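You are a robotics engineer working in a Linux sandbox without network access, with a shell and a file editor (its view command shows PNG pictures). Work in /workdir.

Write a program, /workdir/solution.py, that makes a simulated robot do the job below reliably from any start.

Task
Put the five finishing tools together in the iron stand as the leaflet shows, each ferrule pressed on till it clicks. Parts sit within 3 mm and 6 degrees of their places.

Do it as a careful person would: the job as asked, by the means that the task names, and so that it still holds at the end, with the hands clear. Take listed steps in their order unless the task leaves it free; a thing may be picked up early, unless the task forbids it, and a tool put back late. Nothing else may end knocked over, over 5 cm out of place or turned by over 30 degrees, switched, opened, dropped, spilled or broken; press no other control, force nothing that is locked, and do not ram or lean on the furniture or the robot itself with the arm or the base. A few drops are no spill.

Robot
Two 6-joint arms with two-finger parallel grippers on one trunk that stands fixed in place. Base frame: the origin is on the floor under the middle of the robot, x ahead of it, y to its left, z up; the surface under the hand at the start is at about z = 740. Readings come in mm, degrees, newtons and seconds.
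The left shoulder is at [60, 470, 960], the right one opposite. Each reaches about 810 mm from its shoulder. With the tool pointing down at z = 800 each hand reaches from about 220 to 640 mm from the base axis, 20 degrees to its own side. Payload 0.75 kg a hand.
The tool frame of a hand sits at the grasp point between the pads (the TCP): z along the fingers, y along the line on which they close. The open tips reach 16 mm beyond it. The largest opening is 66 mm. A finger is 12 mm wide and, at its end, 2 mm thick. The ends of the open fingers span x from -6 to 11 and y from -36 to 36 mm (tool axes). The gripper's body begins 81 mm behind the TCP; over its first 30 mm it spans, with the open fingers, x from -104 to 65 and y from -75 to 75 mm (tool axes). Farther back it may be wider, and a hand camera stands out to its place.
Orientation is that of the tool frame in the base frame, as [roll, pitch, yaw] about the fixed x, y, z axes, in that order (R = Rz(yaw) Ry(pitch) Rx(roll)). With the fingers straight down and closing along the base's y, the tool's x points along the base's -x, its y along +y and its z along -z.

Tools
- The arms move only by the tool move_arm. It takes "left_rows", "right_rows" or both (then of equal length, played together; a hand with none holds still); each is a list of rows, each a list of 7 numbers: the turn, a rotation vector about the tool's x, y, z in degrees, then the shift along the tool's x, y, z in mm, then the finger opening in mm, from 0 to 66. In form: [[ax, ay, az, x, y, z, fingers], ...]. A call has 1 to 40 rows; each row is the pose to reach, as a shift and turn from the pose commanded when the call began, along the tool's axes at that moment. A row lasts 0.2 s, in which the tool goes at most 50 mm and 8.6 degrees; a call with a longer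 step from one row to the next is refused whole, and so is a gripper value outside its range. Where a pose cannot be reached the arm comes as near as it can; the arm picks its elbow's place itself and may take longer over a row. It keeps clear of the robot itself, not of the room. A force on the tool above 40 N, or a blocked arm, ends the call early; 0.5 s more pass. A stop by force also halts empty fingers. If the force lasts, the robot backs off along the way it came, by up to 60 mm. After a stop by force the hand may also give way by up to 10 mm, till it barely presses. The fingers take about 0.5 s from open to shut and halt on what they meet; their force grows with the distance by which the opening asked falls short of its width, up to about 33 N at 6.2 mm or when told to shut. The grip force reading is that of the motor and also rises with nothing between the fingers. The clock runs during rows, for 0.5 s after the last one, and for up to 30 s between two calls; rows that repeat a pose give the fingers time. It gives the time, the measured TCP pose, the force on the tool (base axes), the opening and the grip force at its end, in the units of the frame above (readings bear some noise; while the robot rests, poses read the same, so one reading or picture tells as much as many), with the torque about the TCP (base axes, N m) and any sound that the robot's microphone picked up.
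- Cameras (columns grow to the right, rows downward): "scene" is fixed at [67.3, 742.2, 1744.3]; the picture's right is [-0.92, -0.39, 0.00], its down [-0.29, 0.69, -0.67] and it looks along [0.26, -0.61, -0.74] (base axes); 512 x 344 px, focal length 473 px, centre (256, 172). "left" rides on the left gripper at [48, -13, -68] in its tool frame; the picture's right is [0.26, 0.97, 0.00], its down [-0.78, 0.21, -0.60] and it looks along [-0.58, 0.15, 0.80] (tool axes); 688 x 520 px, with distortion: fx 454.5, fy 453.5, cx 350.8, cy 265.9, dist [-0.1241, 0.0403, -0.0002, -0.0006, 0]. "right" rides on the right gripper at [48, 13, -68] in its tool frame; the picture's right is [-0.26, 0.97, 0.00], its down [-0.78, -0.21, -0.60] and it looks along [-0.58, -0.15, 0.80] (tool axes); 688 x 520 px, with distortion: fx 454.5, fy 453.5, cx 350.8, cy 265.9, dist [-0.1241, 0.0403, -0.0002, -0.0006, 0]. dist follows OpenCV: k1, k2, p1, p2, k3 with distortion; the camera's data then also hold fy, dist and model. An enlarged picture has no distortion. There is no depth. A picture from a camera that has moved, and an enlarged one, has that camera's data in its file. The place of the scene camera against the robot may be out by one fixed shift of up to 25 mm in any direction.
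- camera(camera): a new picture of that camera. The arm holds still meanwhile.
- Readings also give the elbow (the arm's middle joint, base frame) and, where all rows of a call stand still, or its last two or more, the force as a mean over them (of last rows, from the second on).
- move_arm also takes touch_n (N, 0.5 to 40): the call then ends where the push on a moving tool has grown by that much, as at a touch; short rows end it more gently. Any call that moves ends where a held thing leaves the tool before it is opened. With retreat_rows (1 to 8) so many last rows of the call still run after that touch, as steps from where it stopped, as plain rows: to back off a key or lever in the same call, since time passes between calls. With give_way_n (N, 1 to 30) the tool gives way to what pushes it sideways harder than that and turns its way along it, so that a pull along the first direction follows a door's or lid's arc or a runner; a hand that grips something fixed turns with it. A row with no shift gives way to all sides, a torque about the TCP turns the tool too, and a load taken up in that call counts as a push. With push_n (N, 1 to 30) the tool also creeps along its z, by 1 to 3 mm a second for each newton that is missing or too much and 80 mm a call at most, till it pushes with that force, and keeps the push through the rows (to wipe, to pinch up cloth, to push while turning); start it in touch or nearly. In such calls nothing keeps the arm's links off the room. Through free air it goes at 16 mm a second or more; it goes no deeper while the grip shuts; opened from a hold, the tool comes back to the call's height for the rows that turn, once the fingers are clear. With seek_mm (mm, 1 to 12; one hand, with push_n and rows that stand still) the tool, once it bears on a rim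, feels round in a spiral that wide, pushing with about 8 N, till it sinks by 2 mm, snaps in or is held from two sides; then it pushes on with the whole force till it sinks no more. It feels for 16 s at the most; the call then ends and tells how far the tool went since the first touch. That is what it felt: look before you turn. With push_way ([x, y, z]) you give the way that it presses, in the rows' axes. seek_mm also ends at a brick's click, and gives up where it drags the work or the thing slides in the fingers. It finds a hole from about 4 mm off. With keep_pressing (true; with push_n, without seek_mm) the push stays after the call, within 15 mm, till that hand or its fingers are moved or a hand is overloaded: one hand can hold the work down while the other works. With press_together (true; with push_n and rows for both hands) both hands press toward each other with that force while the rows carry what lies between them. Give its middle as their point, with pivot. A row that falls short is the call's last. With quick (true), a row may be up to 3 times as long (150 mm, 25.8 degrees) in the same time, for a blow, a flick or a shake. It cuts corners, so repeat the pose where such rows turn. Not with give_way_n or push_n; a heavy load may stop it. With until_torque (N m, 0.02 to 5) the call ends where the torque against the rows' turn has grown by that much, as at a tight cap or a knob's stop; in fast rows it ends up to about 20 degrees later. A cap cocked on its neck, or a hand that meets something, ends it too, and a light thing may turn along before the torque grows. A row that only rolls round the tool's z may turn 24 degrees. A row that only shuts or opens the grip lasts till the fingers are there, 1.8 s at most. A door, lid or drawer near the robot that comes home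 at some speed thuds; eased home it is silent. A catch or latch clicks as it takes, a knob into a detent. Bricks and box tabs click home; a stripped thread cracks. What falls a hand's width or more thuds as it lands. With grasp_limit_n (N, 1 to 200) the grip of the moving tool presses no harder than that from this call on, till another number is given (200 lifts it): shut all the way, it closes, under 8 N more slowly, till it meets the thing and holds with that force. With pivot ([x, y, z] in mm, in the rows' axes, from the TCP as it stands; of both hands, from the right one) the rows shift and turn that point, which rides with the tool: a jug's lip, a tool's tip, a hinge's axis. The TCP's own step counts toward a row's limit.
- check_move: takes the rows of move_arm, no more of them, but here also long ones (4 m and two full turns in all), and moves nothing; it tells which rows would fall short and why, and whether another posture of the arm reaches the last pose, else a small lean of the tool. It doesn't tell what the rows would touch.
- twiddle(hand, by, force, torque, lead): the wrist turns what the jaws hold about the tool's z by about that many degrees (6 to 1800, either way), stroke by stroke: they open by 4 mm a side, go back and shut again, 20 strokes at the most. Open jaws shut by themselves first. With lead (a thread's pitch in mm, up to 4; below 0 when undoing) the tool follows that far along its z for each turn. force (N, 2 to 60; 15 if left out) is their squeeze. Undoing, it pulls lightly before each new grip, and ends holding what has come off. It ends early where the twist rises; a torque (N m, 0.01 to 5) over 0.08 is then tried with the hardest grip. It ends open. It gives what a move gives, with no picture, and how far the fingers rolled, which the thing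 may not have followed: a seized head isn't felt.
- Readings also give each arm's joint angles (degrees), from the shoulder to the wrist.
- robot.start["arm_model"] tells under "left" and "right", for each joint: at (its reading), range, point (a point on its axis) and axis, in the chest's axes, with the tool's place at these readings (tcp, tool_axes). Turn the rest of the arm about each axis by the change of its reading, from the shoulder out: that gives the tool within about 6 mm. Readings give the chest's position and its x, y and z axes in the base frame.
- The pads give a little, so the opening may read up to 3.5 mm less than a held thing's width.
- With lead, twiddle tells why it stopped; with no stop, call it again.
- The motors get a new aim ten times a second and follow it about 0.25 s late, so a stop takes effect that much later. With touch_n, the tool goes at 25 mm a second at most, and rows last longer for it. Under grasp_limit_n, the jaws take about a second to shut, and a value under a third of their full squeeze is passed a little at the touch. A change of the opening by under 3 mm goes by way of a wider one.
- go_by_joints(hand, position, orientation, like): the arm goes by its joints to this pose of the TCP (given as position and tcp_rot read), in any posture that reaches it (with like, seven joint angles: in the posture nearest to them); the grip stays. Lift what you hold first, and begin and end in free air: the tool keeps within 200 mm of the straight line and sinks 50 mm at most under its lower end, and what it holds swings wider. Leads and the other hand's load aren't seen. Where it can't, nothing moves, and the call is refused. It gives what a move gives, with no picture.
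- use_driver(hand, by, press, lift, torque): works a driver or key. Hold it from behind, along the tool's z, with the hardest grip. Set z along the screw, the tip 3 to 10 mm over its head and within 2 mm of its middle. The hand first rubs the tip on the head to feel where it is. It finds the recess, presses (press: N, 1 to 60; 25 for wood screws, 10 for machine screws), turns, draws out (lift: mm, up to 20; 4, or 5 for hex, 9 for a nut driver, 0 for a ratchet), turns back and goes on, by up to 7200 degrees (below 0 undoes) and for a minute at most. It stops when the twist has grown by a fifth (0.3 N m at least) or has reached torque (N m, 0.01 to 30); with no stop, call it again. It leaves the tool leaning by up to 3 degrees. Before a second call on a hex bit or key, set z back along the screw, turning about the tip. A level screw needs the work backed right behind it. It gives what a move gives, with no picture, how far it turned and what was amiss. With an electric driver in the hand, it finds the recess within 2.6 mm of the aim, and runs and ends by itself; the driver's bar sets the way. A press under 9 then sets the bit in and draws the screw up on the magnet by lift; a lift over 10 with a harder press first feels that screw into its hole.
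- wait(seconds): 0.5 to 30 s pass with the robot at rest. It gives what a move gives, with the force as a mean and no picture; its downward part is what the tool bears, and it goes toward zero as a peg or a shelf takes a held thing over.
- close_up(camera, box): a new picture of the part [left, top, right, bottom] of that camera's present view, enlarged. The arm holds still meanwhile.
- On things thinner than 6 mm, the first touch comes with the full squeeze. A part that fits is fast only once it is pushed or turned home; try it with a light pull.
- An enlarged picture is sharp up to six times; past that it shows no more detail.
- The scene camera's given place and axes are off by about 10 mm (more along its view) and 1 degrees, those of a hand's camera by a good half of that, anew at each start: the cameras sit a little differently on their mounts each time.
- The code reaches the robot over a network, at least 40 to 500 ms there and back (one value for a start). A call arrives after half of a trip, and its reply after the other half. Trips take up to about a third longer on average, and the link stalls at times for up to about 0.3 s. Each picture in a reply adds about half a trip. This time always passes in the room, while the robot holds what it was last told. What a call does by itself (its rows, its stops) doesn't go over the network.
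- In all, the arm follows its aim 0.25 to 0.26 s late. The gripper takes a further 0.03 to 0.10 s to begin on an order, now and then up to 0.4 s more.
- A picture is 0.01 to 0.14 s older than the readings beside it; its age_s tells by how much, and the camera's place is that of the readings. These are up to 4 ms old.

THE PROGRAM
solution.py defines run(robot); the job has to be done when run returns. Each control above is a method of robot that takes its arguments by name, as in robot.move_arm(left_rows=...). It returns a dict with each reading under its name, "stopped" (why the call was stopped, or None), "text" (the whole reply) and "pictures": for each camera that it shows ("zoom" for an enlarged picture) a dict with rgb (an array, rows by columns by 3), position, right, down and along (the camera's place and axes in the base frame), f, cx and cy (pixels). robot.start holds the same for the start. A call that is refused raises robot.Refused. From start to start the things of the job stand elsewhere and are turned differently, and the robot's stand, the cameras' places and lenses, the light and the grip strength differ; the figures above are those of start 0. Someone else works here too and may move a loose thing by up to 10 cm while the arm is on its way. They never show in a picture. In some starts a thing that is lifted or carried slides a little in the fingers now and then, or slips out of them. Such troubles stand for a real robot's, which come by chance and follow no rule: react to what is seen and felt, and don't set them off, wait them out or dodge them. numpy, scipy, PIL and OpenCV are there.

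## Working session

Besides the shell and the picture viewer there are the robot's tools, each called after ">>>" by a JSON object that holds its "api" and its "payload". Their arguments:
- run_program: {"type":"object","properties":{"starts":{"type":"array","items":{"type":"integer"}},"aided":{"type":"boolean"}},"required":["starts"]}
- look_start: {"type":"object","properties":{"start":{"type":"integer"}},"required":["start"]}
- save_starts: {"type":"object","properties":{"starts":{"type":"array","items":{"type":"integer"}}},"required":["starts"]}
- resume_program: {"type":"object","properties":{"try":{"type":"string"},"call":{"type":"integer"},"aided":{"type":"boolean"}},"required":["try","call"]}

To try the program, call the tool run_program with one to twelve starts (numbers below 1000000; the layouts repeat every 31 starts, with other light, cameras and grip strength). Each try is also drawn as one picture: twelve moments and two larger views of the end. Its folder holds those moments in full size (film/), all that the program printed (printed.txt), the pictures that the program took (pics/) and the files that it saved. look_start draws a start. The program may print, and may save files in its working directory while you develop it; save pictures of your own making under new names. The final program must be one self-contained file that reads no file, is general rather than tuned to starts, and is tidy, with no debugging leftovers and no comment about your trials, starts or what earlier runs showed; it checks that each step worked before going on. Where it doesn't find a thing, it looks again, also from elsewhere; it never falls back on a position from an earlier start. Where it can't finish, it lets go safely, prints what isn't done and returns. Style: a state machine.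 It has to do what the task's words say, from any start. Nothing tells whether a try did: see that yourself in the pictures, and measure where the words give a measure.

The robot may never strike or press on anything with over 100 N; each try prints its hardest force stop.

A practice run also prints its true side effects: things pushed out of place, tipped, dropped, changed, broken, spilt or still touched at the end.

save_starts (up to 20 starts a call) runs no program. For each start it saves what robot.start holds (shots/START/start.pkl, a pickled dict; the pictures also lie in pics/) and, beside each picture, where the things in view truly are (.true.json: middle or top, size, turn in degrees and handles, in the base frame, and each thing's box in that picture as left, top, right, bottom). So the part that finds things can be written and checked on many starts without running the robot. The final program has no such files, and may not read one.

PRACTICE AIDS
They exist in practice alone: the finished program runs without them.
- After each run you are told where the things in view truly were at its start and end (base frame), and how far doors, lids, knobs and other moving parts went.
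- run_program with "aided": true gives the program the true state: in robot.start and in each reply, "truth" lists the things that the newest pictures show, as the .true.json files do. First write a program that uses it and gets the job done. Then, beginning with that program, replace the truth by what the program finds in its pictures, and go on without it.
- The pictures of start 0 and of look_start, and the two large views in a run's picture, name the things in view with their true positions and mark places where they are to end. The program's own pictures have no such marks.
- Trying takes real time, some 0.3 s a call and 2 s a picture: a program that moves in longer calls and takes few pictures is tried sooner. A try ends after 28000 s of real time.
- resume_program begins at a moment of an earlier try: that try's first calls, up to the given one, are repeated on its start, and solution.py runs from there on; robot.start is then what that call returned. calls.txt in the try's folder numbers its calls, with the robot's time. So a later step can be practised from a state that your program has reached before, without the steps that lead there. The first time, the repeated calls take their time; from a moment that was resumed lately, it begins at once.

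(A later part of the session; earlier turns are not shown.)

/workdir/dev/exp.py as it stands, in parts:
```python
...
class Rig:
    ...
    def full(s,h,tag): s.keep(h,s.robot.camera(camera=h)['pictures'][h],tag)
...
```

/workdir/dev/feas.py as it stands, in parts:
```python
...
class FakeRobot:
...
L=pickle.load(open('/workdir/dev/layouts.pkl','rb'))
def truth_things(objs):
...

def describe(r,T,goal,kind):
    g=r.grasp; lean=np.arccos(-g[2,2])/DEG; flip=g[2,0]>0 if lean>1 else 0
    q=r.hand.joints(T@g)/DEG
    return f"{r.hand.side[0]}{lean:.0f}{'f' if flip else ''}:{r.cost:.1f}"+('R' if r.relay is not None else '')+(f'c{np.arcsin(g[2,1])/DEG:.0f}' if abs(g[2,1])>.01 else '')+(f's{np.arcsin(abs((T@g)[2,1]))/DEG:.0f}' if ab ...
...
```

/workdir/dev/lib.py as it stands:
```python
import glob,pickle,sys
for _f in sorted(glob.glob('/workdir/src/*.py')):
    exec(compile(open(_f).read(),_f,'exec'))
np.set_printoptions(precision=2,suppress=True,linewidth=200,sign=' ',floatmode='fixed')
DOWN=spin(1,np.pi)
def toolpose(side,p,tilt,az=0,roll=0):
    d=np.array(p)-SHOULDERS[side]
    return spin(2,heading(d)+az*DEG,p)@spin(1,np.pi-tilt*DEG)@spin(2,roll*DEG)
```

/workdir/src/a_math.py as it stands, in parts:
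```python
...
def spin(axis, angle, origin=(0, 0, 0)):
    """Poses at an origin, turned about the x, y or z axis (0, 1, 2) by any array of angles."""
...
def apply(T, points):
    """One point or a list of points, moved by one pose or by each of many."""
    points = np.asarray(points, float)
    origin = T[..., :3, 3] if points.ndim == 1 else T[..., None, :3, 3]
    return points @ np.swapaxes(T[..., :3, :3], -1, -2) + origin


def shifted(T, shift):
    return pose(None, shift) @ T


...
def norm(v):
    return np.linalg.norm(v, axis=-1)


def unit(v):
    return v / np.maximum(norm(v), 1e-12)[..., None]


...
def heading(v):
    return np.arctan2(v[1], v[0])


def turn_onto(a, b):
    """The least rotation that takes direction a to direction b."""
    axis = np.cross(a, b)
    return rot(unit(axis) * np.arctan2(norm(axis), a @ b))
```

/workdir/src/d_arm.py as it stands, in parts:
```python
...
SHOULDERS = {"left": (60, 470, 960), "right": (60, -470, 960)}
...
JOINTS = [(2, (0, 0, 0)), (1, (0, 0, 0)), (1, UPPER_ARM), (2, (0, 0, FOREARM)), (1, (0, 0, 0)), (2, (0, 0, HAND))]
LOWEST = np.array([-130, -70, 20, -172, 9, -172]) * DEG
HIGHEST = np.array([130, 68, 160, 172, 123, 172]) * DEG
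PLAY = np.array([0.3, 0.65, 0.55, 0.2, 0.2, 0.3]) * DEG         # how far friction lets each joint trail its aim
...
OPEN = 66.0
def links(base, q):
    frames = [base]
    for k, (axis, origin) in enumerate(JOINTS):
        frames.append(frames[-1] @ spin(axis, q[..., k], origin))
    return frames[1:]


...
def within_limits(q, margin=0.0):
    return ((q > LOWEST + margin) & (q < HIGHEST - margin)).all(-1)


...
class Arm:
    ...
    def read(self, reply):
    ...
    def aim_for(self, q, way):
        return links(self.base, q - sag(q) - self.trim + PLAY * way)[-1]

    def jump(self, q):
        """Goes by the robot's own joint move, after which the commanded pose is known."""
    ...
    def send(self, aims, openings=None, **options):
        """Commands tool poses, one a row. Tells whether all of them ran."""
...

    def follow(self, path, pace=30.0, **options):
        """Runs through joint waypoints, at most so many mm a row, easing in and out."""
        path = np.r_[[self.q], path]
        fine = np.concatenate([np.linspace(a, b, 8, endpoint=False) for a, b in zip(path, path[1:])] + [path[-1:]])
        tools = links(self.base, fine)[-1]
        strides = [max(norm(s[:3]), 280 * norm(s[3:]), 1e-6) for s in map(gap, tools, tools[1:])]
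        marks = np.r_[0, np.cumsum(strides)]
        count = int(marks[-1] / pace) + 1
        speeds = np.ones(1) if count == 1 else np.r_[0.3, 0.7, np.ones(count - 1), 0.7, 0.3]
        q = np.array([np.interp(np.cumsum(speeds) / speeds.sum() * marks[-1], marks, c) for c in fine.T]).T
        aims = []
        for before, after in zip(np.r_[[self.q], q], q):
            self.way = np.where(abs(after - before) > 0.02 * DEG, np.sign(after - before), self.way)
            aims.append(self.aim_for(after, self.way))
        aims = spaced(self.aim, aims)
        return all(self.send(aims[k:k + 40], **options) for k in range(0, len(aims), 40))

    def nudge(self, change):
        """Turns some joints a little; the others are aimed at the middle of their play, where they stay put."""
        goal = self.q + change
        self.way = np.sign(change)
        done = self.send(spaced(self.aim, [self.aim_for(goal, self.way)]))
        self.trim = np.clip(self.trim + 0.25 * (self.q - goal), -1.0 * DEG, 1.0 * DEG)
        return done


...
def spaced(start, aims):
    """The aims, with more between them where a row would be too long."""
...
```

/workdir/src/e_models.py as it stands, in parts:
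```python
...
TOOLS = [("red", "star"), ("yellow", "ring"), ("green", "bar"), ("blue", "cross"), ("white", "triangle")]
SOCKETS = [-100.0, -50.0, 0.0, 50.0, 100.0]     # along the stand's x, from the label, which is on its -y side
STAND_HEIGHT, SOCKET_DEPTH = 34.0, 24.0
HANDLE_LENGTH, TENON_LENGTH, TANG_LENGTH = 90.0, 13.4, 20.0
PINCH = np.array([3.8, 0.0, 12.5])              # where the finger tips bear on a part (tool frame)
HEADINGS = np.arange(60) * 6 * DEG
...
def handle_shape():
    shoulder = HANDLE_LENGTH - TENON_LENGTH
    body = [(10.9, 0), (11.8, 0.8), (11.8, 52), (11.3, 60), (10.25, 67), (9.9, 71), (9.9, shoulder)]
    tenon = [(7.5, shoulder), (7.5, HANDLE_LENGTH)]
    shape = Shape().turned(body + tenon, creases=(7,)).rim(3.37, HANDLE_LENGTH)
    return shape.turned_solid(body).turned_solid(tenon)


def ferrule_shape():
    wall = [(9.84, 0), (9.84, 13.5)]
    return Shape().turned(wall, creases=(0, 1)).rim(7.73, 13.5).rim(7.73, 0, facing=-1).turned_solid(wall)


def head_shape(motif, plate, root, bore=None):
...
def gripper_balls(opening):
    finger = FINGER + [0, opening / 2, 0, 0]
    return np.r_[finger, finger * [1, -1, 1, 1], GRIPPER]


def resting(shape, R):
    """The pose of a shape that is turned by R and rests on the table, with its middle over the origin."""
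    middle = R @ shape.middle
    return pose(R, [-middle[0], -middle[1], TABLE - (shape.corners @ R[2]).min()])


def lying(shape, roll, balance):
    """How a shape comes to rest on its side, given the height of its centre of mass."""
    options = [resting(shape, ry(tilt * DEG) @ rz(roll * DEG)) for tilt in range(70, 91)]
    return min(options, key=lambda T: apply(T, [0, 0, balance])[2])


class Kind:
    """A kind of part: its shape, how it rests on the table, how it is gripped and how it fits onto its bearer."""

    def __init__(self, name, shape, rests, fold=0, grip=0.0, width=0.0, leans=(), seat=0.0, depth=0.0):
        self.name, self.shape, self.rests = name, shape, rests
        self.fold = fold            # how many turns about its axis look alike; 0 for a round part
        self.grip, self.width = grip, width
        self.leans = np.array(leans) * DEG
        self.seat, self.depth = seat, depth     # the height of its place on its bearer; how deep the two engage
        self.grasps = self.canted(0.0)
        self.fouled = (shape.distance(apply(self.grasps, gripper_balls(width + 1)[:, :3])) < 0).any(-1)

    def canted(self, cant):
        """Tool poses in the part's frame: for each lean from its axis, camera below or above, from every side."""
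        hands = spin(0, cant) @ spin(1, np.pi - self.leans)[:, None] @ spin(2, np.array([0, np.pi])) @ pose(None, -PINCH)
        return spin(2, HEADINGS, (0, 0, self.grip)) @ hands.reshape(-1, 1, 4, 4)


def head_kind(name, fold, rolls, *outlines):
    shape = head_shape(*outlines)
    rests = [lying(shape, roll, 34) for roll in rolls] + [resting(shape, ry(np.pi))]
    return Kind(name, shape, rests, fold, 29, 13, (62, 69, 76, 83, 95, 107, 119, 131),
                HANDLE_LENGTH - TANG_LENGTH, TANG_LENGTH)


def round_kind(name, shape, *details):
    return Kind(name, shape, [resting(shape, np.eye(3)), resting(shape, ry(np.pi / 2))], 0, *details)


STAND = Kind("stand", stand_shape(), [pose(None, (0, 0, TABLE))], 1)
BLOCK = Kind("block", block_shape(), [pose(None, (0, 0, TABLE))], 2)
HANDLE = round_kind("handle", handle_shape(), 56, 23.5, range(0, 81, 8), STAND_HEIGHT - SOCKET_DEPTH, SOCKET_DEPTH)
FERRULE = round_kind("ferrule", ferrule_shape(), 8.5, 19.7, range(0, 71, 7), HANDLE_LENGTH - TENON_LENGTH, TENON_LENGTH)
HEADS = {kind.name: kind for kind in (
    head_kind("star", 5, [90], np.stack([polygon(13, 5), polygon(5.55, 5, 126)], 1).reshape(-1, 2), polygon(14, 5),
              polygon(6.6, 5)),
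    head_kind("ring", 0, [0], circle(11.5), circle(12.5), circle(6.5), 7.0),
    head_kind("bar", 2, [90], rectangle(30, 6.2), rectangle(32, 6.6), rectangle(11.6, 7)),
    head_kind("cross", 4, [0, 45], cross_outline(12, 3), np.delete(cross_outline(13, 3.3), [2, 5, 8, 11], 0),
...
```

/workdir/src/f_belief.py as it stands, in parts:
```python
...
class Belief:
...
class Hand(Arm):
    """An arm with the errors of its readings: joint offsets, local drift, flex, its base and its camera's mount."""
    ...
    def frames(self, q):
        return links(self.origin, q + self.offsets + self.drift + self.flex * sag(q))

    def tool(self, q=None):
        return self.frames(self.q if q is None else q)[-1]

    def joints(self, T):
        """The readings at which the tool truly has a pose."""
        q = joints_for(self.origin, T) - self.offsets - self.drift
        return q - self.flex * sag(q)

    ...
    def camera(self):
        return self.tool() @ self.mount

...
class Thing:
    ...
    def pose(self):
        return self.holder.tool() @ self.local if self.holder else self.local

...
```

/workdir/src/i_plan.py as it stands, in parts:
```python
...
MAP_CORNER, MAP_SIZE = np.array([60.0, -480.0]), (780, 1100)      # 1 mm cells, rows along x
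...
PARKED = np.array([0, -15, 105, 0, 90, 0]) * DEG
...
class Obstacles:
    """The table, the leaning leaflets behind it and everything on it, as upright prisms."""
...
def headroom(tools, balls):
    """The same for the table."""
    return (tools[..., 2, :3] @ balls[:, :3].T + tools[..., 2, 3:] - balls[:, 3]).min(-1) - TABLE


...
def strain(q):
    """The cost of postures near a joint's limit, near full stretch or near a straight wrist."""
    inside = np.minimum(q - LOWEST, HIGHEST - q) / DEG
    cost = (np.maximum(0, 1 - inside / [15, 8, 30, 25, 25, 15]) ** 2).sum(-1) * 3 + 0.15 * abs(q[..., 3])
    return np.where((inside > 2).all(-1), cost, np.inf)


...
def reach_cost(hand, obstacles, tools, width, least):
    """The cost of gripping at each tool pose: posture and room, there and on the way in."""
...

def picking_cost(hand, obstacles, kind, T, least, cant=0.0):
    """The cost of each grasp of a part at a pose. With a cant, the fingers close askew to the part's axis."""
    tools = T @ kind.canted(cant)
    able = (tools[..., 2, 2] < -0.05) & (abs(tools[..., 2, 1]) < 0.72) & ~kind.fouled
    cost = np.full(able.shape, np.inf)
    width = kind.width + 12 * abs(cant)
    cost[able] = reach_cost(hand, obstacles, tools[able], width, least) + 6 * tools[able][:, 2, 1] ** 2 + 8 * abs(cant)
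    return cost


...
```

```bash
cd /workdir
python3 - <<'E'
p='/workdir/src/i_plan.py'; s=open(p).read()
s=s[:s.index("def picking_cost")]+'''def gripping_cost(hand, obstacles, tools, width, least):
    """As reach_cost, for fingers that point downward; closing out of level costs extra."""
    able = (tools[..., 2, 2] < -0.05) & (abs(tools[..., 2, 1]) < 0.72)
    cost = np.full(able.shape, np.inf)
    cost[able] = reach_cost(hand, obstacles, tools[able], width, least) + 10 * tools[able][:, 2, 1] ** 2
    return cost


def alike(kind, T):
    """The poses that look like T, turned about the part's axis."""
    return T @ spin(2, HEADINGS[::len(HEADINGS) // kind.fold if kind.fold else 1])


def blindness(hand, kind, grasps):
    """The cost of a camera that looks across the part's axis, since it judges distance worse than direction."""
    sight = unit(apply(grasps, PINCH) - apply(grasps, hand.mount[:3, 3]))
    return 0.0 if kind is HANDLE else 2.5 * (1 - sight[..., 2] ** 2)


def fitting_costs(hand, obstacles, kind, goal):
    """The cost of fitting a part with each of its listed grasps, at the best of the turns that look alike."""
    cost = gripping_cost(hand, obstacles, goal @ kind.grasps, kind.width, 0.5) + blindness(hand, kind, kind.grasps)
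    step = len(HEADINGS) // kind.fold if kind.fold else 1
    return np.min([np.roll(cost, k, -1) for k in range(0, len(HEADINGS), step)], axis=0)


class Pick:
    """The best of many random grasps of a part, counting what it then costs to fit it or to set it down again."""

    def __init__(self, hands, obstacles, kind, T, fits, relay_cost, least=0.5, count=3000):
        self.cost, self.hand = np.inf, None
        chance = np.random.default_rng(count)
        for hand, fit in zip(hands, fits):
            radial = heading(T[:3, 3] - hand.base[:3, 3])
            tilt, side = chance.uniform(0, 1.25, count), chance.normal(radial, 0.8, count)
            way = (spin(2, side) @ spin(1, np.pi - tilt))[:, :3, 2] @ T[:3, :3]
            lean, around = np.arccos(-way[:, 2]), np.arctan2(way[:, 1], way[:, 0])
            flip = chance.integers(0, 2, count)
            cant = chance.choice([0, 0, 0.3, 0.7], count) * chance.uniform(-1, 1, count)
            grasps = kind.grasp(lean, flip * np.pi + cant, around)
            askew = abs(grasps[:, 2, 1])
            able = (lean > kind.lean_range[0]) & (lean < kind.lean_range[1]) & (askew < kind.most_askew)
            row = abs(lean[:, None] - kind.leans).argmin(1)
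            onward = fit[row, flip, np.round(around / HEADINGS[1]).astype(int)] + 25 * abs(cant)
            onward[abs(lean - kind.leans[row]) > 4 * DEG] = np.inf
            onward = np.minimum(onward, relay_cost + 3 * abs(lean - kind.natural_lean))
            cost = np.full(count, np.inf)
            for low, high in ((-1, 0.01), (0.01, 0.25), (0.25, 1)):
                some = able & (askew > low) & (askew <= high) & (onward + 10 * askew < cost.min())
                cost[some] = gripping_cost(hand, obstacles, T @ grasps[some], kind.width + 14 * max(low, 0), least)
                cost[some] += onward[some] + 10 * askew[some]
            best = cost.argmin()
            if cost[best] < self.cost:
                self.cost, self.hand, self.grasp, self.askew = cost[best], hand, grasps[best], askew[best]


def cheapest(cost, count):
    """A mask of the few lowest finite costs."""
    return np.isfinite(cost) & (cost <= np.partition(cost.ravel(), count - 1)[count - 1])


def free_spots(obstacles, count):
    """Places on the table, within reach of the hands, with room round them."""
    spots = np.array([(x, y) for x in range(260, 500, 15) for y in range(-240, 300, 15)], float)
    room = obstacles.gaps[(spots - MAP_CORNER).astype(int) @ [MAP_SIZE[1], 1], 0] / 3
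    score = np.minimum(room, 60) - 0.03 * abs(spots[:, 1]) - 0.02 * abs(spots[:, 0] - 350)
    for _ in range(count):
        spot = spots[score.argmax()]
        if score.max() > 20:
            yield spot
        score[norm(spots - spot) < 70] = 0


def resting_costs(hand, obstacles, kind, rests, grasps):
    """The cost of each grasp at each pose on the table, for each of the turns that look alike."""
    turns = alike(kind, np.eye(4))
    tools = rests[:, None, None] @ turns[:, None] @ grasps
    skew = abs(tools[..., 2, 1]) + (tools[..., 2, 2] > -0.2)
    able = skew < skew.min(1, keepdims=True) + 0.1
    able[:, np.arange(len(turns)) % 3 > 0] &= len(turns) < len(HEADINGS) or kind.name in HEADS
    cost = np.full(able.shape, np.inf)
    cost[able] = gripping_cost(hand, obstacles, tools[able], kind.width, 1.0)
    return cost


def plan_relay(hands, hand, now, later, kind, grasp, fits):
    """Where to set a held part down, so that a hand can fit it later: the cost, and the part's pose."""
    head = kind.name in HEADS
    rests = np.array([spin(2, turn, (*spot, 0)) @ rest for spot in free_spots(now, 8)
                      for rest in kind.rests[:-1] for turn in (HEADINGS[::3] if head else [0])]).reshape(-1, 4, 4)
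    down = resting_costs(hand, now, kind, rests, grasp[None])[..., 0]
    able = np.isfinite(down.min(1))
    if not able.any():
        return np.inf, None
    rests, down = rests[able], down[able]
    tools = kind.rests[0] @ alike(kind, np.eye(4))[:, None, None, None] @ kind.grasps
    skew = (abs(tools[..., 2, 1]) + (tools[..., 2, 2] > -0.2)).min(0)
    distinct = np.arange(len(HEADINGS)) < len(HEADINGS) // (kind.fold or len(HEADINGS))
    onward = np.full(len(rests), 20.0)
    for other, fit in zip(hands, fits):
        chosen = cheapest(np.where(distinct, fit + 10 * skew ** 2, np.inf), 6)
        cost = resting_costs(other, later, kind, rests, kind.grasps[chosen]).min(1) + fit[chosen]
        onward = np.minimum(onward, cost.min(1, initial=np.inf))
    best = (down.min(1) + onward).argmin()
    return down[best].min() + onward[best], alike(kind, rests[best])[down[best].argmin()]


def plan_view(hand, obstacles, point, distance, toward, opening=OPEN):
    """A posture from which the camera sees a point between the fingers, about along a direction; and its cost."""
    tilt, side, roll = np.meshgrid(np.arange(-32, 81, 8) * DEG, np.arange(-75, 76, 25) * DEG, np.arange(-2, 3) * 0.7)
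    radial = heading(point - hand.base[:3, 3])
    tools = (spin(2, radial + side, point) @ spin(1, np.pi - tilt) @ spin(2, roll)).reshape(-1, 4, 4)
    eye = hand.mount[:3, 3]
    sight = unit(np.array([6, 0, 28]) - eye)
    tools = tools @ pose(None, -eye - distance * sight)
    q = hand.joints(tools)
    cost = 0.2 * strain(q) + 8 * (1 - tools[:, :3, :3] @ sight @ toward) + 0.1 * norm(q - hand.q)
    able = np.isfinite(cost)
    balls = gripper_balls(opening)
    room = np.minimum(obstacles.room(tools[able], balls), headroom(tools[able], balls))
    cost[able] += np.where(room > 15, 0, np.inf)
    best = np.where(np.isfinite(cost), cost, np.inf).argmin()
    return q[best], cost[best] if np.isfinite(cost[best]) else np.inf


def plan_path(hand, obstacles, goal, balls):
    """Joint waypoints to a posture, as low as leaves room; near its ends the path may be as tight as they are."""
    def room(q):
        tools = hand.frames(q)[-1]
        return np.minimum(obstacles.room(tools, balls), headroom(tools, balls)), tools[..., :3, 3]

    ends = np.array([hand.q, goal])
    end_room, end_points = room(ends)

    def shortfall(a, b):
        left, points = room(np.linspace(a, b, int(abs(b - a) @ [55, 55, 40, 20, 20, 10]) + 3))
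        wanted = (end_room - 2 + 0.12 * norm(points[:, None] - end_points)).min(1, initial=14)
        return max((wanted - left).max(), 0)

    def raised(q):
        T = hand.tool(q)
        inward = unit((hand.base - T)[:3, 3] * [1, 1, 0])
        steps = [(30, 0), (60, 0), (95, 0), (95, 50), (135, 0), (135, 60), (190, 60), (190, 140)]
        vias = [(up + back / 2, hand.joints(shifted(T, up * UP + back * inward))) for up, back in steps]
        return [(0, q, 0)] + [(cost, via, shortfall(q, via)) for cost, via in vias if within_limits(via)]

    pairs = sorted(itertools.product(raised(hand.q), raised(goal)), key=lambda pair: pair[0][0] + pair[1][0])
    best = (np.inf, None)
    for detour in (0, 0.3, 0.6, 1):
        for (_, a, short_a), (_, b, short_b) in pairs[::-4 if detour else 1]:
            if max(short_a, short_b) < best[0]:
                middle = (a + b) / 2
                middle[1:5] += detour * (PARKED - middle)[1:5]
                path = [a, middle, b] if detour else [a, b]
                short = max(short_a, short_b, *map(shortfall, path, path[1:]))
                best = min(best, (short, [*path, goal]), key=lambda option: option[0])
                if short == 0:
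                    return best[1]
    return best[1] if best[0] < 10 else None
'''
s=s.replace("inside / [15, 8, 30, 25, 25, 15]","inside / [15, 7, 30, 25, 25, 15]")
open(p,'w').write(s)

p='/workdir/src/e_models.py'; s=open(p).read()
a=s.index("class Kind:"); b=s.index("STAND = Kind")
s=s[:a]+'''class Kind:
    """A kind of thing: its shape, how it rests on the table and how many turns about its axis look alike (0: all)."""

    def __init__(self, name, shape, rests, fold):
        self.name, self.shape, self.rests, self.fold = name, shape, rests, fold


class Part(Kind):
    """A kind of part, with how it is gripped and how it fits onto its bearer."""

    def __init__(self, name, shape, rests, fold, grip, width, leans, lean_range, seat, depth):
        super().__init__(name, shape, rests, fold)
        self.grip, self.width = grip, width         # at which height the fingers take it, and its width there
        self.leans = np.array(leans) * DEG          # the angles between fingers and axis at which it can be fitted
        self.lean_range = np.array(lean_range) * DEG
        self.natural_lean = np.arccos(rests[0][2, 2])
        self.most_askew = 0.6 if self.natural_lean else 0.35
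        self.seat, self.depth = seat, depth         # the height of its place on its bearer; how deep the two engage
        self.grasps = self.grasp(*np.meshgrid(self.leans, [0, np.pi], HEADINGS, indexing="ij"))

    def grasp(self, lean, roll, around):
        """Tool poses in the part's frame. Rolled by 0 the camera is below the fingers, by pi above them."""
        tools = spin(2, around) @ spin(1, np.pi - lean) @ spin(2, roll) @ pose(None, -PINCH)
        tools[..., 2, 3] += self.grip - np.clip(self.leans[0] - lean, 0, 0.3) * 17      # steep ones shun a flare
        return tools


def head_kind(name, fold, rolls, *outlines):
    shape = head_shape(*outlines)
    rests = [lying(shape, roll, 34) for roll in rolls] + [resting(shape, ry(np.pi))]
    return Part(name, shape, rests, fold, 29, 13, (63, 70, 77, 84), (42, 140), HANDLE_LENGTH - TANG_LENGTH, TANG_LENGTH)


def round_kind(name, shape, *details):
    return Part(name, shape, [resting(shape, np.eye(3)), resting(shape, ry(np.pi / 2))], 0, *details)


'''+s[b:]
s=s.replace('''HANDLE = round_kind("handle", handle_shape(), 56, 23.5, range(0, 81, 8), STAND_HEIGHT - SOCKET_DEPTH, SOCKET_DEPTH)
FERRULE = round_kind("ferrule", ferrule_shape(), 8.5, 19.7, range(0, 71, 7), HANDLE_LENGTH - TENON_LENGTH, TENON_LENGTH)''','''HANDLE = round_kind("handle", handle_shape(), 56, 23.5, range(0, 81, 8), (0, 84),
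                    STAND_HEIGHT - SOCKET_DEPTH, SOCKET_DEPTH)
FERRULE = round_kind("ferrule", ferrule_shape(), 8.5, 19.7, range(0, 71, 7), (0, 74),
                     HANDLE_LENGTH - TENON_LENGTH, TENON_LENGTH)''')
open(p,'w').write(s)

p='/workdir/src/d_arm.py'; s=open(p).read()
s=s.replace("[-130, -70, 20, -172, 9, -172]","[-130, -70, 20, -173, 6, -173]").replace("[130, 68, 160, 172, 123, 172]","[130, 71, 160, 173, 123, 173]")
a=s.index("    def follow"); b=s.index("    def nudge")
s=s[:a]+'''    def follow(self, legs, pace=32.0, **options):
        """Runs along legs, each a list of joint waypoints, at most so many mm a row and slower at each leg's ends."""
        aims, before = [], self.q
        for leg in legs:
            path = np.r_[[before], leg]
            fine = np.concatenate([np.linspace(a, b, 8, endpoint=False) for a, b in zip(path, path[1:])] + [path[-1:]])
            tools = links(self.base, fine)[-1]
            strides = [max(norm(s[:3]), 260 * norm(s[3:]), 1e-6) for s in map(gap, tools, tools[1:])]
            marks = np.r_[0, np.cumsum(strides)]
            count = int(marks[-1] / pace) + 1
            speeds = np.ones(1) if marks[-1] < pace / 3 else np.r_[0.3, 0.7, np.ones(count - 1), 0.6, 0.2]
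            for q in np.array([np.interp(np.cumsum(speeds) / speeds.sum() * marks[-1], marks, c) for c in fine.T]).T:
                self.way = np.where(abs(q - before) > 0.02 * DEG, np.sign(q - before), self.way)
                aims.append(self.aim_for(q, self.way))
                before = q
        aims = spaced(self.aim, aims) + aims[-1:]
        return all(self.send(aims[k:k + 40], **options) for k in range(0, len(aims), 40))

'''+s[b:]
open(p,'w').write(s)

p='/workdir/dev/feas.py'; s=open(p).read()
s=s[:s.index("def describe")]+'''
def describe(r,T):
    if r.hand is None: return '**none**'
    g=r.grasp; lean=np.arccos(-g[2,2])/DEG; flip=g[2,0]>0
    return f"{r.hand.side[0]}{lean:.0f}{'f' if flip else ''}:{r.cost:.1f}"+(f'c{np.arcsin(g[2,1])/DEG:.0f}' if abs(g[2,1])>.01 else '')+(f's{np.arcsin(abs((T@g)[2,1]))/DEG:.0f}' if abs((T@g)[2,1])>.25 else '')
if __name__=='__main__':
    B=Belief(); R=FakeRobot(0); hands=[Hand(R,s,B) for s in SHOULDERS]; Z=np.zeros(MAP_SIZE,np.uint8)
    for i in map(int,sys.argv[1:]) if sys.argv[1:] else range(31):
        things=truth_things(L[i]); st=things[0]; t0=time.time(); out=[]
        wall=max(max(t.middle[0] for t in things)+45,620)
        fer=[t for t in things if t.kind is FERRULE]
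        jobs=[(next(t for t in things if t.colour==c),k,10) for k,(c,h) in enumerate(TOOLS)]+[(t,k,86.6) for k,t in enumerate(sorted(fer,key=lambda t:(inv(st.pose)@t.pose)[0,3]))]+[(next(t for t in things if t.kind.name==h),k,80) for k,(c,h) in enumerate(TOOLS)]
        for t,k,z in jobs:
            goal=st.pose@pose(None,[SOCKETS[k],0,z])
            O=Obstacles([u for u in things if u is not t],Z,wall); N=O
            fits=[fitting_costs(h,O,t.kind,goal) for h in hands]
            r=Pick(hands,O,t.kind,t.pose,fits,8); txt=describe(r,t.pose)
            if r.cost>14:
                N=Obstacles([u for u in things if u is not t and u.kind is not HANDLE and u.pose[2,3]<770],Z,wall)
                for least in(.5,-2,-5):
                    r=Pick(hands,N,t.kind,t.pose,fits,8,least,10000)
                    if r.hand: break
                txt+=f'[early {least} {t.name} '+describe(r,t.pose)+']'
            if r.hand:
                g=r.grasp.copy(); p=apply(g,PINCH); g[:3,:3]=turn_onto(g[:3,1],unit(g[:3,1]*[1,1,0]))@g[:3,:3]; g[:3,3]+=p-apply(g,PINCH)
                c=gripping_cost(r.hand,O,alike(t.kind,goal)@g,t.kind.width,.5).min()
                if c>7:
                    c2,rest=plan_relay(hands,r.hand,N,O,t.kind,g,fits); txt+=f'R{c2:.1f}'
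                if r.cost>7 or c>7: out.append(txt)
            else: out.append(txt)
            t.local=goal
        print(i,' '.join(out),f'{time.time()-t0:.0f}s',flush=True)
'''
open(p,'w').write(s)
E
cd dev; OMP_NUM_THREADS=1 python3 feas.py
```

```text
0  6s
1 r110f:17.3c32[early 0.5 ring r105:10.6]R2.9 r88:8.1R3.0 6s
2 r79f:4.4R3.7 6s
3 r90:8.2R3.4 6s
4 r70f:9.6s17R2.6 r90:8.1R3.4 5s
5 r110f:10.0R3.8 6s
6 r44:11.7R4.0 r75:14.4s42[early 0.5 cross l108:12.2]R3.7 l88:8.1R4.1 5s
7  5s
8 r80f:7.8s22 6s
9 **none**[early 0.5 cross r110:11.3]R3.2 5s
10 **none**[early 0.5 bar l66f:8.1s16] 5s
11 r79:8.0R2.8 r78f:8.2R2.6 r90:8.1R3.3 r77:8.0R2.6 l78f:7.6s16 5s
12 r92f:8.5R3.5 5s
13  5s
14 r111f:10.3R2.8 5s
15 r119f:10.7R4.4 5s
16  5s
17  5s
18 r90:11.0s22R5.9 **none**[early -5 triangle **none**] 6s
19 l77f:8.4 **none**[early -5 triangle **none**] 5s
20 r65:14.3s23[early 0.5 triangle r62:14.2s20]R7.5 5s
21 l28f:11.5c-6 6s
22 r88f:8.9R2.8 6s
23 r88f:8.6s32R2.7 r88:5.1R3.3 6s
24 r90f:8.4R3.6 6s
25 r67f:5.5R5.1 5s
26 l95f:8.8R3.4 6s
27 **none**[early 0.5 ferrule l38f:7.4c4] **none**[early 0.5 ferrule r33:17.2c14] r79:8.0R2.6 l126f:13.3R3.7 5s
28  5s
29 r77f:8.3R2.6 r118f:10.3R4.1 r77:4.8R2.9 5s
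30 r79:8.0R2.6 l88:4.4R3.7 6s
```

```bash
cd /workdir; df -h . | tail -1; cat > solution.py <<'E'
import sys; sys.path.insert(0,'/workdir/dev')
from lib import *
def run(robot):
    B=Belief(); hands={s:Hand(robot,s,B) for s in SHOULDERS}; out=[]
    O=Obstacles([],np.full(MAP_SIZE,101,np.uint8),570)
    def snap(h,tag):
        p=dict(robot.camera(camera=h.side)['pictures'][h.side]); p['png']=cv2.imencode('.png',p.pop('rgb'))[1]
        out.append(dict(side=h.side,pic=p,q=h.q,w=h.width,tag=tag,other={k:a.q for k,a in hands.items()}))
    def go(h,q):
        path=plan_path(h,O,q,gripper_balls(OPEN)); h.follow([[w] for w in path]); print(h.side,len(path),q/DEG,(h.q-q)/DEG,h.reply['time'],h.reply['stopped'])
    try:
        for h in hands.values(): h.jump(PARKED); print(h.q/DEG,h.reply['time'])
        for side,pts in (('left',[(480,80),(480,240),(480,400),(320,400),(320,240),(320,80),(320,-40),(480,-40),(640,40),(640,200),(640,360)]),('right',[(480,-40),(480,-200),(320,-220),(320,-60),(320,80),(480,100),(640,60),(640,-80),(640,-220)])):
            h=hands[side]
            for p in pts:
                q,c=plan_view(h,O,np.array([*p,TABLE]),330,-UP)
                if np.isfinite(c): go(h,q); snap(h,p)
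                else: print('no view',p)
            go(h,PARKED)
    finally:
        st={k:v for k,v in robot.start.items() if k!='pictures'}; st['pictures']={k:dict(v) for k,v in robot.start['pictures'].items()}
        pickle.dump((st,out),open('out.pkl','wb'))
E
cd dev; OMP_NUM_THREADS=1 python3 -c "
from feas import *
B=Belief(); R=FakeRobot(0); hands={s:Hand(R,s,B) for s in SHOULDERS}
O=Obstacles([],np.full(MAP_SIZE,101,np.uint8),570)
for side,pts in (('left',[(480,80),(480,240),(480,400),(320,400),(320,240),(320,80),(320,-40),(480,-40),(640,40),(640,200),(640,360)]),('right',[(480,-40),(480,-200),(320,-220),(320,-60),(320,80),(480,100),(640,60),(640,-80),(640,-220)])):
    h=hands[side]; h.q=PARKED
    for p in pts:
        t=time.time(); P=np.array([*p,TABLE]); q,c=plan_view(h,O,P,330,-UP); path=plan_path(h,O,q,gripper_balls(OPEN)); h.q=q
        print(p,round(c,1),q/DEG,h.camera()[:3,3],np.arccos(unit(h.camera()[:3,3]-P)[2])/DEG,len(path),round(time.time()-t,2))
"
```

```text
/dev/vda        252G  1.7G   80G   3% /
(480, 80) 0.6 [-42.30  39.01  46.63  -6.15  99.53 -10.06] [  389.74   123.83  1054.38] 17.701862690529005 3 0.01
(480, 240) 0.2 [-16.08  26.36  70.36 -21.19  94.61 -21.87] [  444.46   281.97  1065.39] 9.592404265247614 3 0.01
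(480, 400) 0.1 [  1.01  26.60  69.79 -21.60  94.13 -64.09] [  516.81   384.24  1067.56] 6.969189395973695 3 0.01
(320, 400) 0.2 [ -5.73   2.36 104.93 -15.37  91.33 -38.49] [  343.66   367.69  1067.56] 6.9691893959738005 3 0.01
(320, 240) 0.1 [-29.01  11.45  92.85 -21.17  87.50 -59.38] [  342.84   207.11  1067.56] 6.9691893959738005 3 0.01
(320, 80) 0.2 [-46.68  36.97  52.20 -22.09 100.52 -67.59] [  333.68    42.37  1067.56] 6.9691893959738005 3 0.01
(320, -40) 0.5 [-64.23  39.26  46.18  -7.82  96.42 -36.88] [ 226.33   -4.02 1054.38] 17.701862690529005 3 0.01
(480, -40) 1.0 [-47.73  36.36  55.21 -12.93  78.87 -25.97] [  357.13    50.26  1032.67] 27.516140282647847 3 0.01
(640, 40) 1.3 [-37.61  39.54  53.20 -10.45  65.48 -53.75] [  468.61    68.14  1020.60] 31.756788443193855 3 0.01
(640, 200) 0.9 [-28.81  31.69  63.27  -6.07  70.17 -57.75] [  492.24   162.44  1032.67] 27.516140282647847 3 0.01
(640, 360) 1.0 [-15.00  21.19  80.38  -6.26  63.56 -57.42] [  506.00   287.29  1032.67] 27.516140282647847 3 0.01
(480, -40) 0.7 [ 49.04  39.03  47.32  -7.63  96.13 -32.18] [ 400.10 -127.30 1048.05] 21.01593903711456 3 0.01
(480, -200) 0.1 [ 44.30  32.45  59.90 -21.57  98.29 -64.57] [ 444.12 -209.62 1067.90] 6.464044300114504 3 0.01
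(320, -220) 0.1 [ 56.71  12.69  90.94 -14.30  95.72 -36.16] [ 282.86 -220.74 1067.90] 6.464044300114504 3 0.01
(320, -60) 0.1 [ 69.51  29.22  65.35 -21.41  96.35 -63.45] [ 291.49  -83.82 1067.90] 6.464044300114504 3 0.01
(320, 80) 0.6 [ 68.02  41.46  42.94  -7.67  98.05 -32.48] [ 272.92  -28.58 1048.05] 21.01593903711456 3 0.01
(480, 100) 1.3 [ 46.01  40.39  51.66  20.78  75.49  19.57] [ 373.39  -38.16 1020.08] 31.926740881691348 3 0.01
(640, 60) 1.7 [ 40.93  43.83  50.57  16.28  57.46  48.37] [ 457.81  -23.55 1002.16] 37.39957971720012 3 0.01
(640, -80) 1.3 [ 34.87  33.27  64.19  10.94  60.86  52.66] [ 467.04 -103.22 1020.08] 31.92674088169134 3 0.01
(640, -220) 0.9 [ 27.08  29.41  67.03   6.15  68.70  57.49] [ 492.34 -181.10 1032.55] 27.56190924153584 3 0.01
```

>>> {"api": "run_program", "payload": {"starts": [1,4,6,7,9,11,17,18,19,23,27,30]}}

```text
start 1: the program ran to its end; ended at 91 s after 44 calls; force stops 0; side effects: none; picture: runs/017_start1/film.png
truly, at the start (base frame, mm): iron tool stand middle [511.0, 54.0, 757.0], turned 91.0 degrees; red handle middle [453.0, 27.0, 785.0], turned 44.0 degrees; star head middle [410.0, -40.0, 749.0], turned -110.0 degrees; yellow handle middle [479.0, 271.0, 785.0], turned -82.0 degrees; ring head middle [575.0, -49.0, 748.0], turned 138.0 degrees; green handle middle [444.0, 128.0, 785.0], turned 112.0 degrees; bar head middle [573.0, -135.0, 762.0], turned 45.0 degrees; blue handle middle [581.0, 272.0, 785.0], turned 86.0 degrees; cross head middle [338.0, 108.0, 748.0], turned 30.0 degrees; white handle middle [358.0, 30.0, 785.0], turned 171.0 degrees; triangle head middle [563.0, -212.0, 750.0], turned 93.0 degrees; ferrule middle [313.0, -19.0, 747.0], turned -166.0 degrees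; ferrule middle [395.0, -92.0, 747.0], turned 161.0 degrees; ferrule middle [631.0, -238.0, 747.0], turned 18.0 degrees; ferrule middle [574.0, 113.0, 747.0], turned -169.0 degrees; ferrule middle [360.0, -229.0, 747.0], turned 90.0 degrees
truly, at the end (base frame, mm): iron tool stand middle [511.0, 54.0, 757.0], turned 91.0 degrees; red handle middle [453.0, 27.0, 785.0], turned 44.0 degrees; star head middle [410.0, -40.0, 749.0], turned -110.0 degrees; yellow handle middle [479.0, 271.0, 785.0], turned -82.0 degrees; ring head middle [575.0, -49.0, 748.0], turned 138.0 degrees; green handle middle [444.0, 128.0, 785.0], turned 112.0 degrees; bar head middle [573.0, -135.0, 762.0], turned 45.0 degrees; blue handle middle [581.0, 272.0, 785.0], turned 86.0 degrees; cross head middle [338.0, 108.0, 748.0], turned 30.0 degrees; white handle middle [358.0, 30.0, 785.0], turned 171.0 degrees; ferrule middle [313.0, -19.0, 747.0], turned -166.0 degrees; ferrule middle [395.0, -92.0, 747.0], turned 161.0 degrees; ferrule middle [631.0, -238.0, 747.0], turned 18.0 degrees; ferrule middle [574.0, 113.0, 747.0], turned -169.0 degrees; ferrule middle [360.0, -229.0, 747.0], turned 90.0 degrees; red wedge middle [435.0, 445.0, 751.0], turned -90.0 degrees
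[ -0.11 -14.52 104.43  -0.10  89.80  -0.10] 1.9
[  0.37 -14.22 104.20   0.09  90.39   0.11] 4.1
left 3 [-41.93  39.94  44.65  -6.14 100.62  -9.80] [-0.03 -0.63  0.75 -0.34 -0.34 -0.10] 8.7 None
left 3 [-41.02  28.23  66.96  21.30  95.93  62.83] [ 0.10  0.06  0.12  0.49 -0.15  0.17] 13.4 None
left 3 [-23.25  17.57  83.78  20.89  90.70  59.25] [-0.12 -0.16  0.22  0.21 -0.00 -0.16] 17.0 None
left 3 [-31.63  -2.76 110.93  12.96  92.16  31.60] [-0.15 -0.21  0.09  0.22  0.33 -0.23] 20.5 None
left 3 [-54.92  10.80  93.58  14.09  95.13  35.42] [-0.22  0.41 -0.71  0.38  0.43 -0.04] 24.0 None
left 3 [-68.88  26.05  70.53  21.21  94.72  62.08] [ 0.05  0.06 -0.53  0.55 -0.02  0.31] 27.7 None
left 3 [-63.03  41.40  41.91   6.25 101.79  50.96] [ 0.05 -0.60  0.71  0.14 -0.56 -0.17] 31.0 None
left 3 [-47.64  40.84  46.09   3.01  85.65  58.07] [ 0.09  0.29  0.31  0.07 -0.27  0.11] 34.5 None
left 3 [-37.14  39.15  53.68 -10.65  65.48 -53.23] [ 0.04  0.39 -0.38 -0.36 -0.00 -0.08] 40.6 None
left 3 [-28.33  31.34  63.57  -6.20  70.27 -57.25] [-0.00  0.55 -0.30 -0.03  0.01 -0.06] 44.0 None
left 3 [-14.47  20.85  80.61  -6.40  63.73 -56.86] [-0.14  0.30 -0.38 -0.11  0.27 -0.05] 47.5 None
left 3 [  0.00 -15.00 105.00   0.00  90.00   0.00] [ 0.54 -0.09  0.21 -0.08 -0.01  0.39] 51.8 None
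right 3 [ 49.52  38.74  47.97  -7.61  95.83 -31.65] [-0.06  0.23 -0.59 -0.39  0.01 -0.15] 56.6 None
right 3 [ 44.67  31.67  61.39 -21.47  97.77 -63.97] [ 0.07  0.01  0.24 -0.41  0.36  0.28] 60.1 None
right 3 [ 51.23  19.75  80.67 -16.13  97.41 -82.32] [-0.18 -0.18  0.44 -0.23 -0.47  0.03] 63.5 None
right 3 [ 69.88  28.50  66.70 -21.31  95.90 -62.87] [-0.02  0.12 -0.46 -0.28 -0.09 -0.21] 67.0 None
right 3 [ 68.49  41.13  43.68  -7.64  97.71 -31.96] [ 0.03 -0.42  0.33 -0.13 -0.20 -0.13] 70.7 None
right 3 [ 46.34  41.26  49.77  20.62  76.34  20.26] [ 0.04  0.19 -0.17  0.38 -0.03  0.15] 75.6 None
right 3 [ 41.03  44.97  48.03  15.99  58.77  48.94] [-0.01 -0.18 -0.62  0.20 -0.36 -0.14] 79.3 None
right 3 [ 34.97  34.22  62.24  10.79  61.83  52.99] [ 0.03  0.35 -0.38  0.01  0.34 -0.08] 82.6 None
right 3 [ 27.17  30.40  65.18   6.09  69.56  57.68] [ 0.06 -0.31  0.81  0.12 -0.46  0.04] 86.0 None
right 3 [  0.00 -15.00 105.00   0.00  90.00   0.00] [-0.25 -0.15  0.08 -0.12  0.21 -0.39] 90.9 None

start 4: the program ran to its end; ended at 84 s after 44 calls; force stops 0; side effects: none; picture: runs/017_start4/film.png
truly, at the start (base frame, mm): iron tool stand middle [512.0, 122.0, 757.0], turned -88.0 degrees; red handle middle [324.0, 344.0, 785.0], turned 10.0 degrees; star head middle [405.0, 101.0, 749.0], turned 75.0 degrees; yellow handle middle [554.0, 415.0, 785.0], turned -49.0 degrees; ring head middle [535.0, -26.0, 748.0], turned 12.0 degrees; green handle middle [446.0, 250.0, 785.0], turned 79.0 degrees; bar head middle [409.0, -153.0, 746.0], turned -178.0 degrees; blue handle middle [385.0, 346.0, 785.0], turned 134.0 degrees; cross head middle [405.0, 167.0, 748.0], turned 85.0 degrees; white handle middle [644.0, 382.0, 785.0], turned -12.0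 degrees; triangle head middle [333.0, -118.0, 750.0], turned 162.0 degrees; ferrule middle [509.0, 313.0, 747.0], turned -82.0 degrees; ferrule middle [271.0, -20.0, 747.0], turned -64.0 degrees; ferrule middle [584.0, 116.0, 747.0], turned 96.0 degrees; ferrule middle [315.0, 152.0, 747.0], turned 84.0 degrees; ferrule middle [355.0, 220.0, 747.0], turned 96.0 degrees
truly, at the end (base frame, mm): iron tool stand middle [512.0, 122.0, 757.0], turned -88.0 degrees; red handle middle [324.0, 344.0, 785.0], turned 10.0 degrees; star head middle [405.0, 101.0, 749.0], turned 75.0 degrees; yellow handle middle [554.0, 415.0, 785.0], turned -49.0 degrees; ring head middle [535.0, -26.0, 748.0], turned 12.0 degrees; green handle middle [446.0, 250.0, 785.0], turned 79.0 degrees; bar head middle [409.0, -153.0, 746.0], turned -178.0 degrees; blue handle middle [385.0, 346.0, 785.0], turned 134.0 degrees; cross head middle [405.0, 167.0, 748.0], turned 85.0 degrees; white handle middle [644.0, 382.0, 785.0], turned -12.0 degrees; triangle head middle [333.0, -118.0, 750.0], turned 162.0 degrees; ferrule middle [509.0, 313.0, 747.0], turned -82.0 degrees; ferrule middle [271.0, -20.0, 747.0], turned -64.0 degrees; ferrule middle [584.0, 116.0, 747.0], turned 96.0 degrees; ferrule middle [315.0, 152.0, 747.0], turned 84.0 degrees; ferrule middle [355.0, 220.0, 747.0], turned 96.0 degrees
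[ -0.33 -14.25 104.09   0.08  90.11  -0.11] 1.3
[  0.22 -14.51 104.38   0.11  90.10   0.40] 3.4
left 3 [-42.53  40.32  44.00  -6.20 100.82 -10.43] [ 0.21 -0.29  0.10 -0.30 -0.04  0.12] 8.0 None
left 3 [-16.18  27.28  68.64 -21.24  95.32 -22.25] [ 0.12  0.12 -0.04 -0.44 -0.02  0.05] 11.7 None
left 3 [  4.57  16.78  85.08 -20.83  90.31 -18.73] [-0.12  0.32 -0.21 -0.28 -0.24  0.00] 15.0 None
left 3 [-12.62   5.35 101.08  -9.02  95.84 -21.70] [ 0.15 -0.04 -0.02 -0.09  0.02  0.09] 18.3 None
left 3 [-24.43   2.90 104.20 -20.20  86.43 -14.14] [ 0.11  0.20 -0.39 -0.33  0.27 -0.08] 21.4 None
left 3 [-43.52  25.14  72.12 -21.15  94.17 -21.52] [ 0.18 -0.06 -0.13 -0.58  0.11  0.01] 24.9 None
left 3 [-62.63  40.08  44.43  -6.19 100.63 -10.41] [ 0.03  0.03 -0.30 -0.20  0.39 -0.12] 28.4 None
left 3 [-47.79  37.41  52.90 -12.87  80.08 -26.32] [-0.06 -0.28  0.90 -0.21 -0.70  0.11] 31.9 None
left 3 [-37.45  40.46  51.02 -10.42  66.75 -53.83] [-0.07  0.15 -0.65 -0.09 -0.47  0.22] 35.4 None
left 3 [-28.64  32.51  61.42  -6.08  71.21 -57.68] [ 0.06  0.15  0.10 -0.11 -0.02  0.06] 38.5 None
left 3 [-14.81  21.80  78.96  -6.27  64.38 -57.31] [-0.00  0.13  0.01  0.09 -0.13  0.22] 41.8 None
left 3 [  0.00 -15.00 105.00   0.00  90.00   0.00] [ 0.10 -0.01 -0.11  0.10  0.18 -0.00] 45.9 None
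right 3 [ 49.30  39.70  45.86  -7.63  96.95 -32.02] [ 0.12  0.37 -1.18 -0.24  0.84 -0.17] 50.6 None
right 3 [ 44.68  32.61  59.54 -21.51  98.62 -64.29] [-0.18  0.09  0.11 -0.38  0.23  0.01] 54.0 None
right 3 [ 57.08  13.05  90.33 -14.18  96.06 -35.87] [ 0.09  0.13 -0.16 -0.02  0.04 -0.21] 57.2 None
right 3 [ 69.89  29.36  65.01 -21.35  96.67 -63.16] [ 0.04  0.30 -0.89 -0.23  0.66 -0.13] 60.8 None
right 3 [ 68.28  42.23  41.28  -7.68  98.98 -32.35] [ 0.00 -0.01 -0.37 -0.14  0.41 -0.15] 64.3 None
right 3 [ 45.91  41.10  49.96  20.71  76.45  19.83] [-0.15  0.31 -0.29  0.68  0.21 -0.22] 69.0 None
right 3 [ 40.70  44.19  49.48  16.28  58.22  48.35] [ 0.02 -0.20 -0.39  0.12 -0.53 -0.25] 72.6 None
right 3 [ 34.63  33.57  63.26  10.97  61.53  52.53] [-0.06  0.19  0.04  0.32  0.07 -0.13] 75.7 None
right 3 [ 26.84  29.75  66.07   6.19  69.35  57.31] [-0.31  0.32 -0.11  0.32  0.13 -0.30] 78.8 None
right 3 [  0.00 -15.00 105.00   0.00  90.00   0.00] [-0.13 -0.03 -0.10 -0.11 -0.05 -0.09] 83.5 None

start 6: the program ran to its end; ended at 97 s after 44 calls; force stops 0; side effects: none; picture: runs/017_start6/film.png
truly, at the start (base frame, mm): iron tool stand middle [560.0, 180.0, 757.0], turned -90.0 degrees; red handle middle [539.0, 375.0, 785.0], turned 41.0 degrees; star head middle [617.0, -65.0, 749.0], turned -88.0 degrees; yellow handle middle [457.0, 211.0, 785.0], turned 30.0 degrees; ring head middle [478.0, -86.0, 748.0], turned -93.0 degrees; green handle middle [599.0, 399.0, 785.0], turned -17.0 degrees; bar head middle [372.0, -88.0, 746.0], turned -166.0 degrees; blue handle middle [632.0, 181.0, 785.0], turned 174.0 degrees; cross head middle [587.0, 26.0, 748.0], turned 35.0 degrees; white handle middle [632.0, 134.0, 785.0], turned -174.0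 degrees; triangle head middle [413.0, 303.0, 750.0], turned 83.0 degrees; ferrule middle [634.0, 350.0, 747.0], turned 31.0 degrees; ferrule middle [382.0, 169.0, 747.0], turned 30.0 degrees; ferrule middle [501.0, 68.0, 747.0], turned -88.0 degrees; ferrule middle [497.0, 137.0, 747.0], turned -126.0 degrees; ferrule middle [619.0, -142.0, 747.0], turned -41.0 degrees
truly, at the end (base frame, mm): iron tool stand middle [560.0, 180.0, 757.0], turned -90.0 degrees; red handle middle [539.0, 375.0, 785.0], turned 41.0 degrees; star head middle [617.0, -65.0, 749.0], turned -88.0 degrees; green handle middle [599.0, 399.0, 785.0], turned -17.0 degrees; bar head middle [372.0, -88.0, 746.0], turned -166.0 degrees; blue handle middle [632.0, 181.0, 785.0], turned 174.0 degrees; white handle middle [632.0, 134.0, 785.0], turned -174.0 degrees; triangle head middle [413.0, 303.0, 750.0], turned 83.0 degrees; ferrule middle [634.0, 350.0, 747.0], turned 31.0 degrees; ferrule middle [382.0, 169.0, 747.0], turned 30.0 degrees; brown mailer left wall top middle [335.0, -450.0, 741.0], turned to -0.0 degrees (shut 90.0, open 0.0); brown mailer left outer wall middle [335.0, -483.0, 741.0], turned to -0.0 degrees (shut 90.0, open 0.0); brown mailer left inner wall middle [335.0, -419.0, 741.0], turned to -0.0 degrees (shut 90.0, open 0.0); brown mailer left back ear middle [414.0, -493.0, 741.0], turned to 0.0 degrees (shut 90.0, open 0.0); brown mailer left front ear middle [256.0, -493.0, 741.0], turned to -0.0 degrees (shut 90.0, open 0.0); brown mailer middle [335.0, -600.0, 741.0], turned -90.0 degrees
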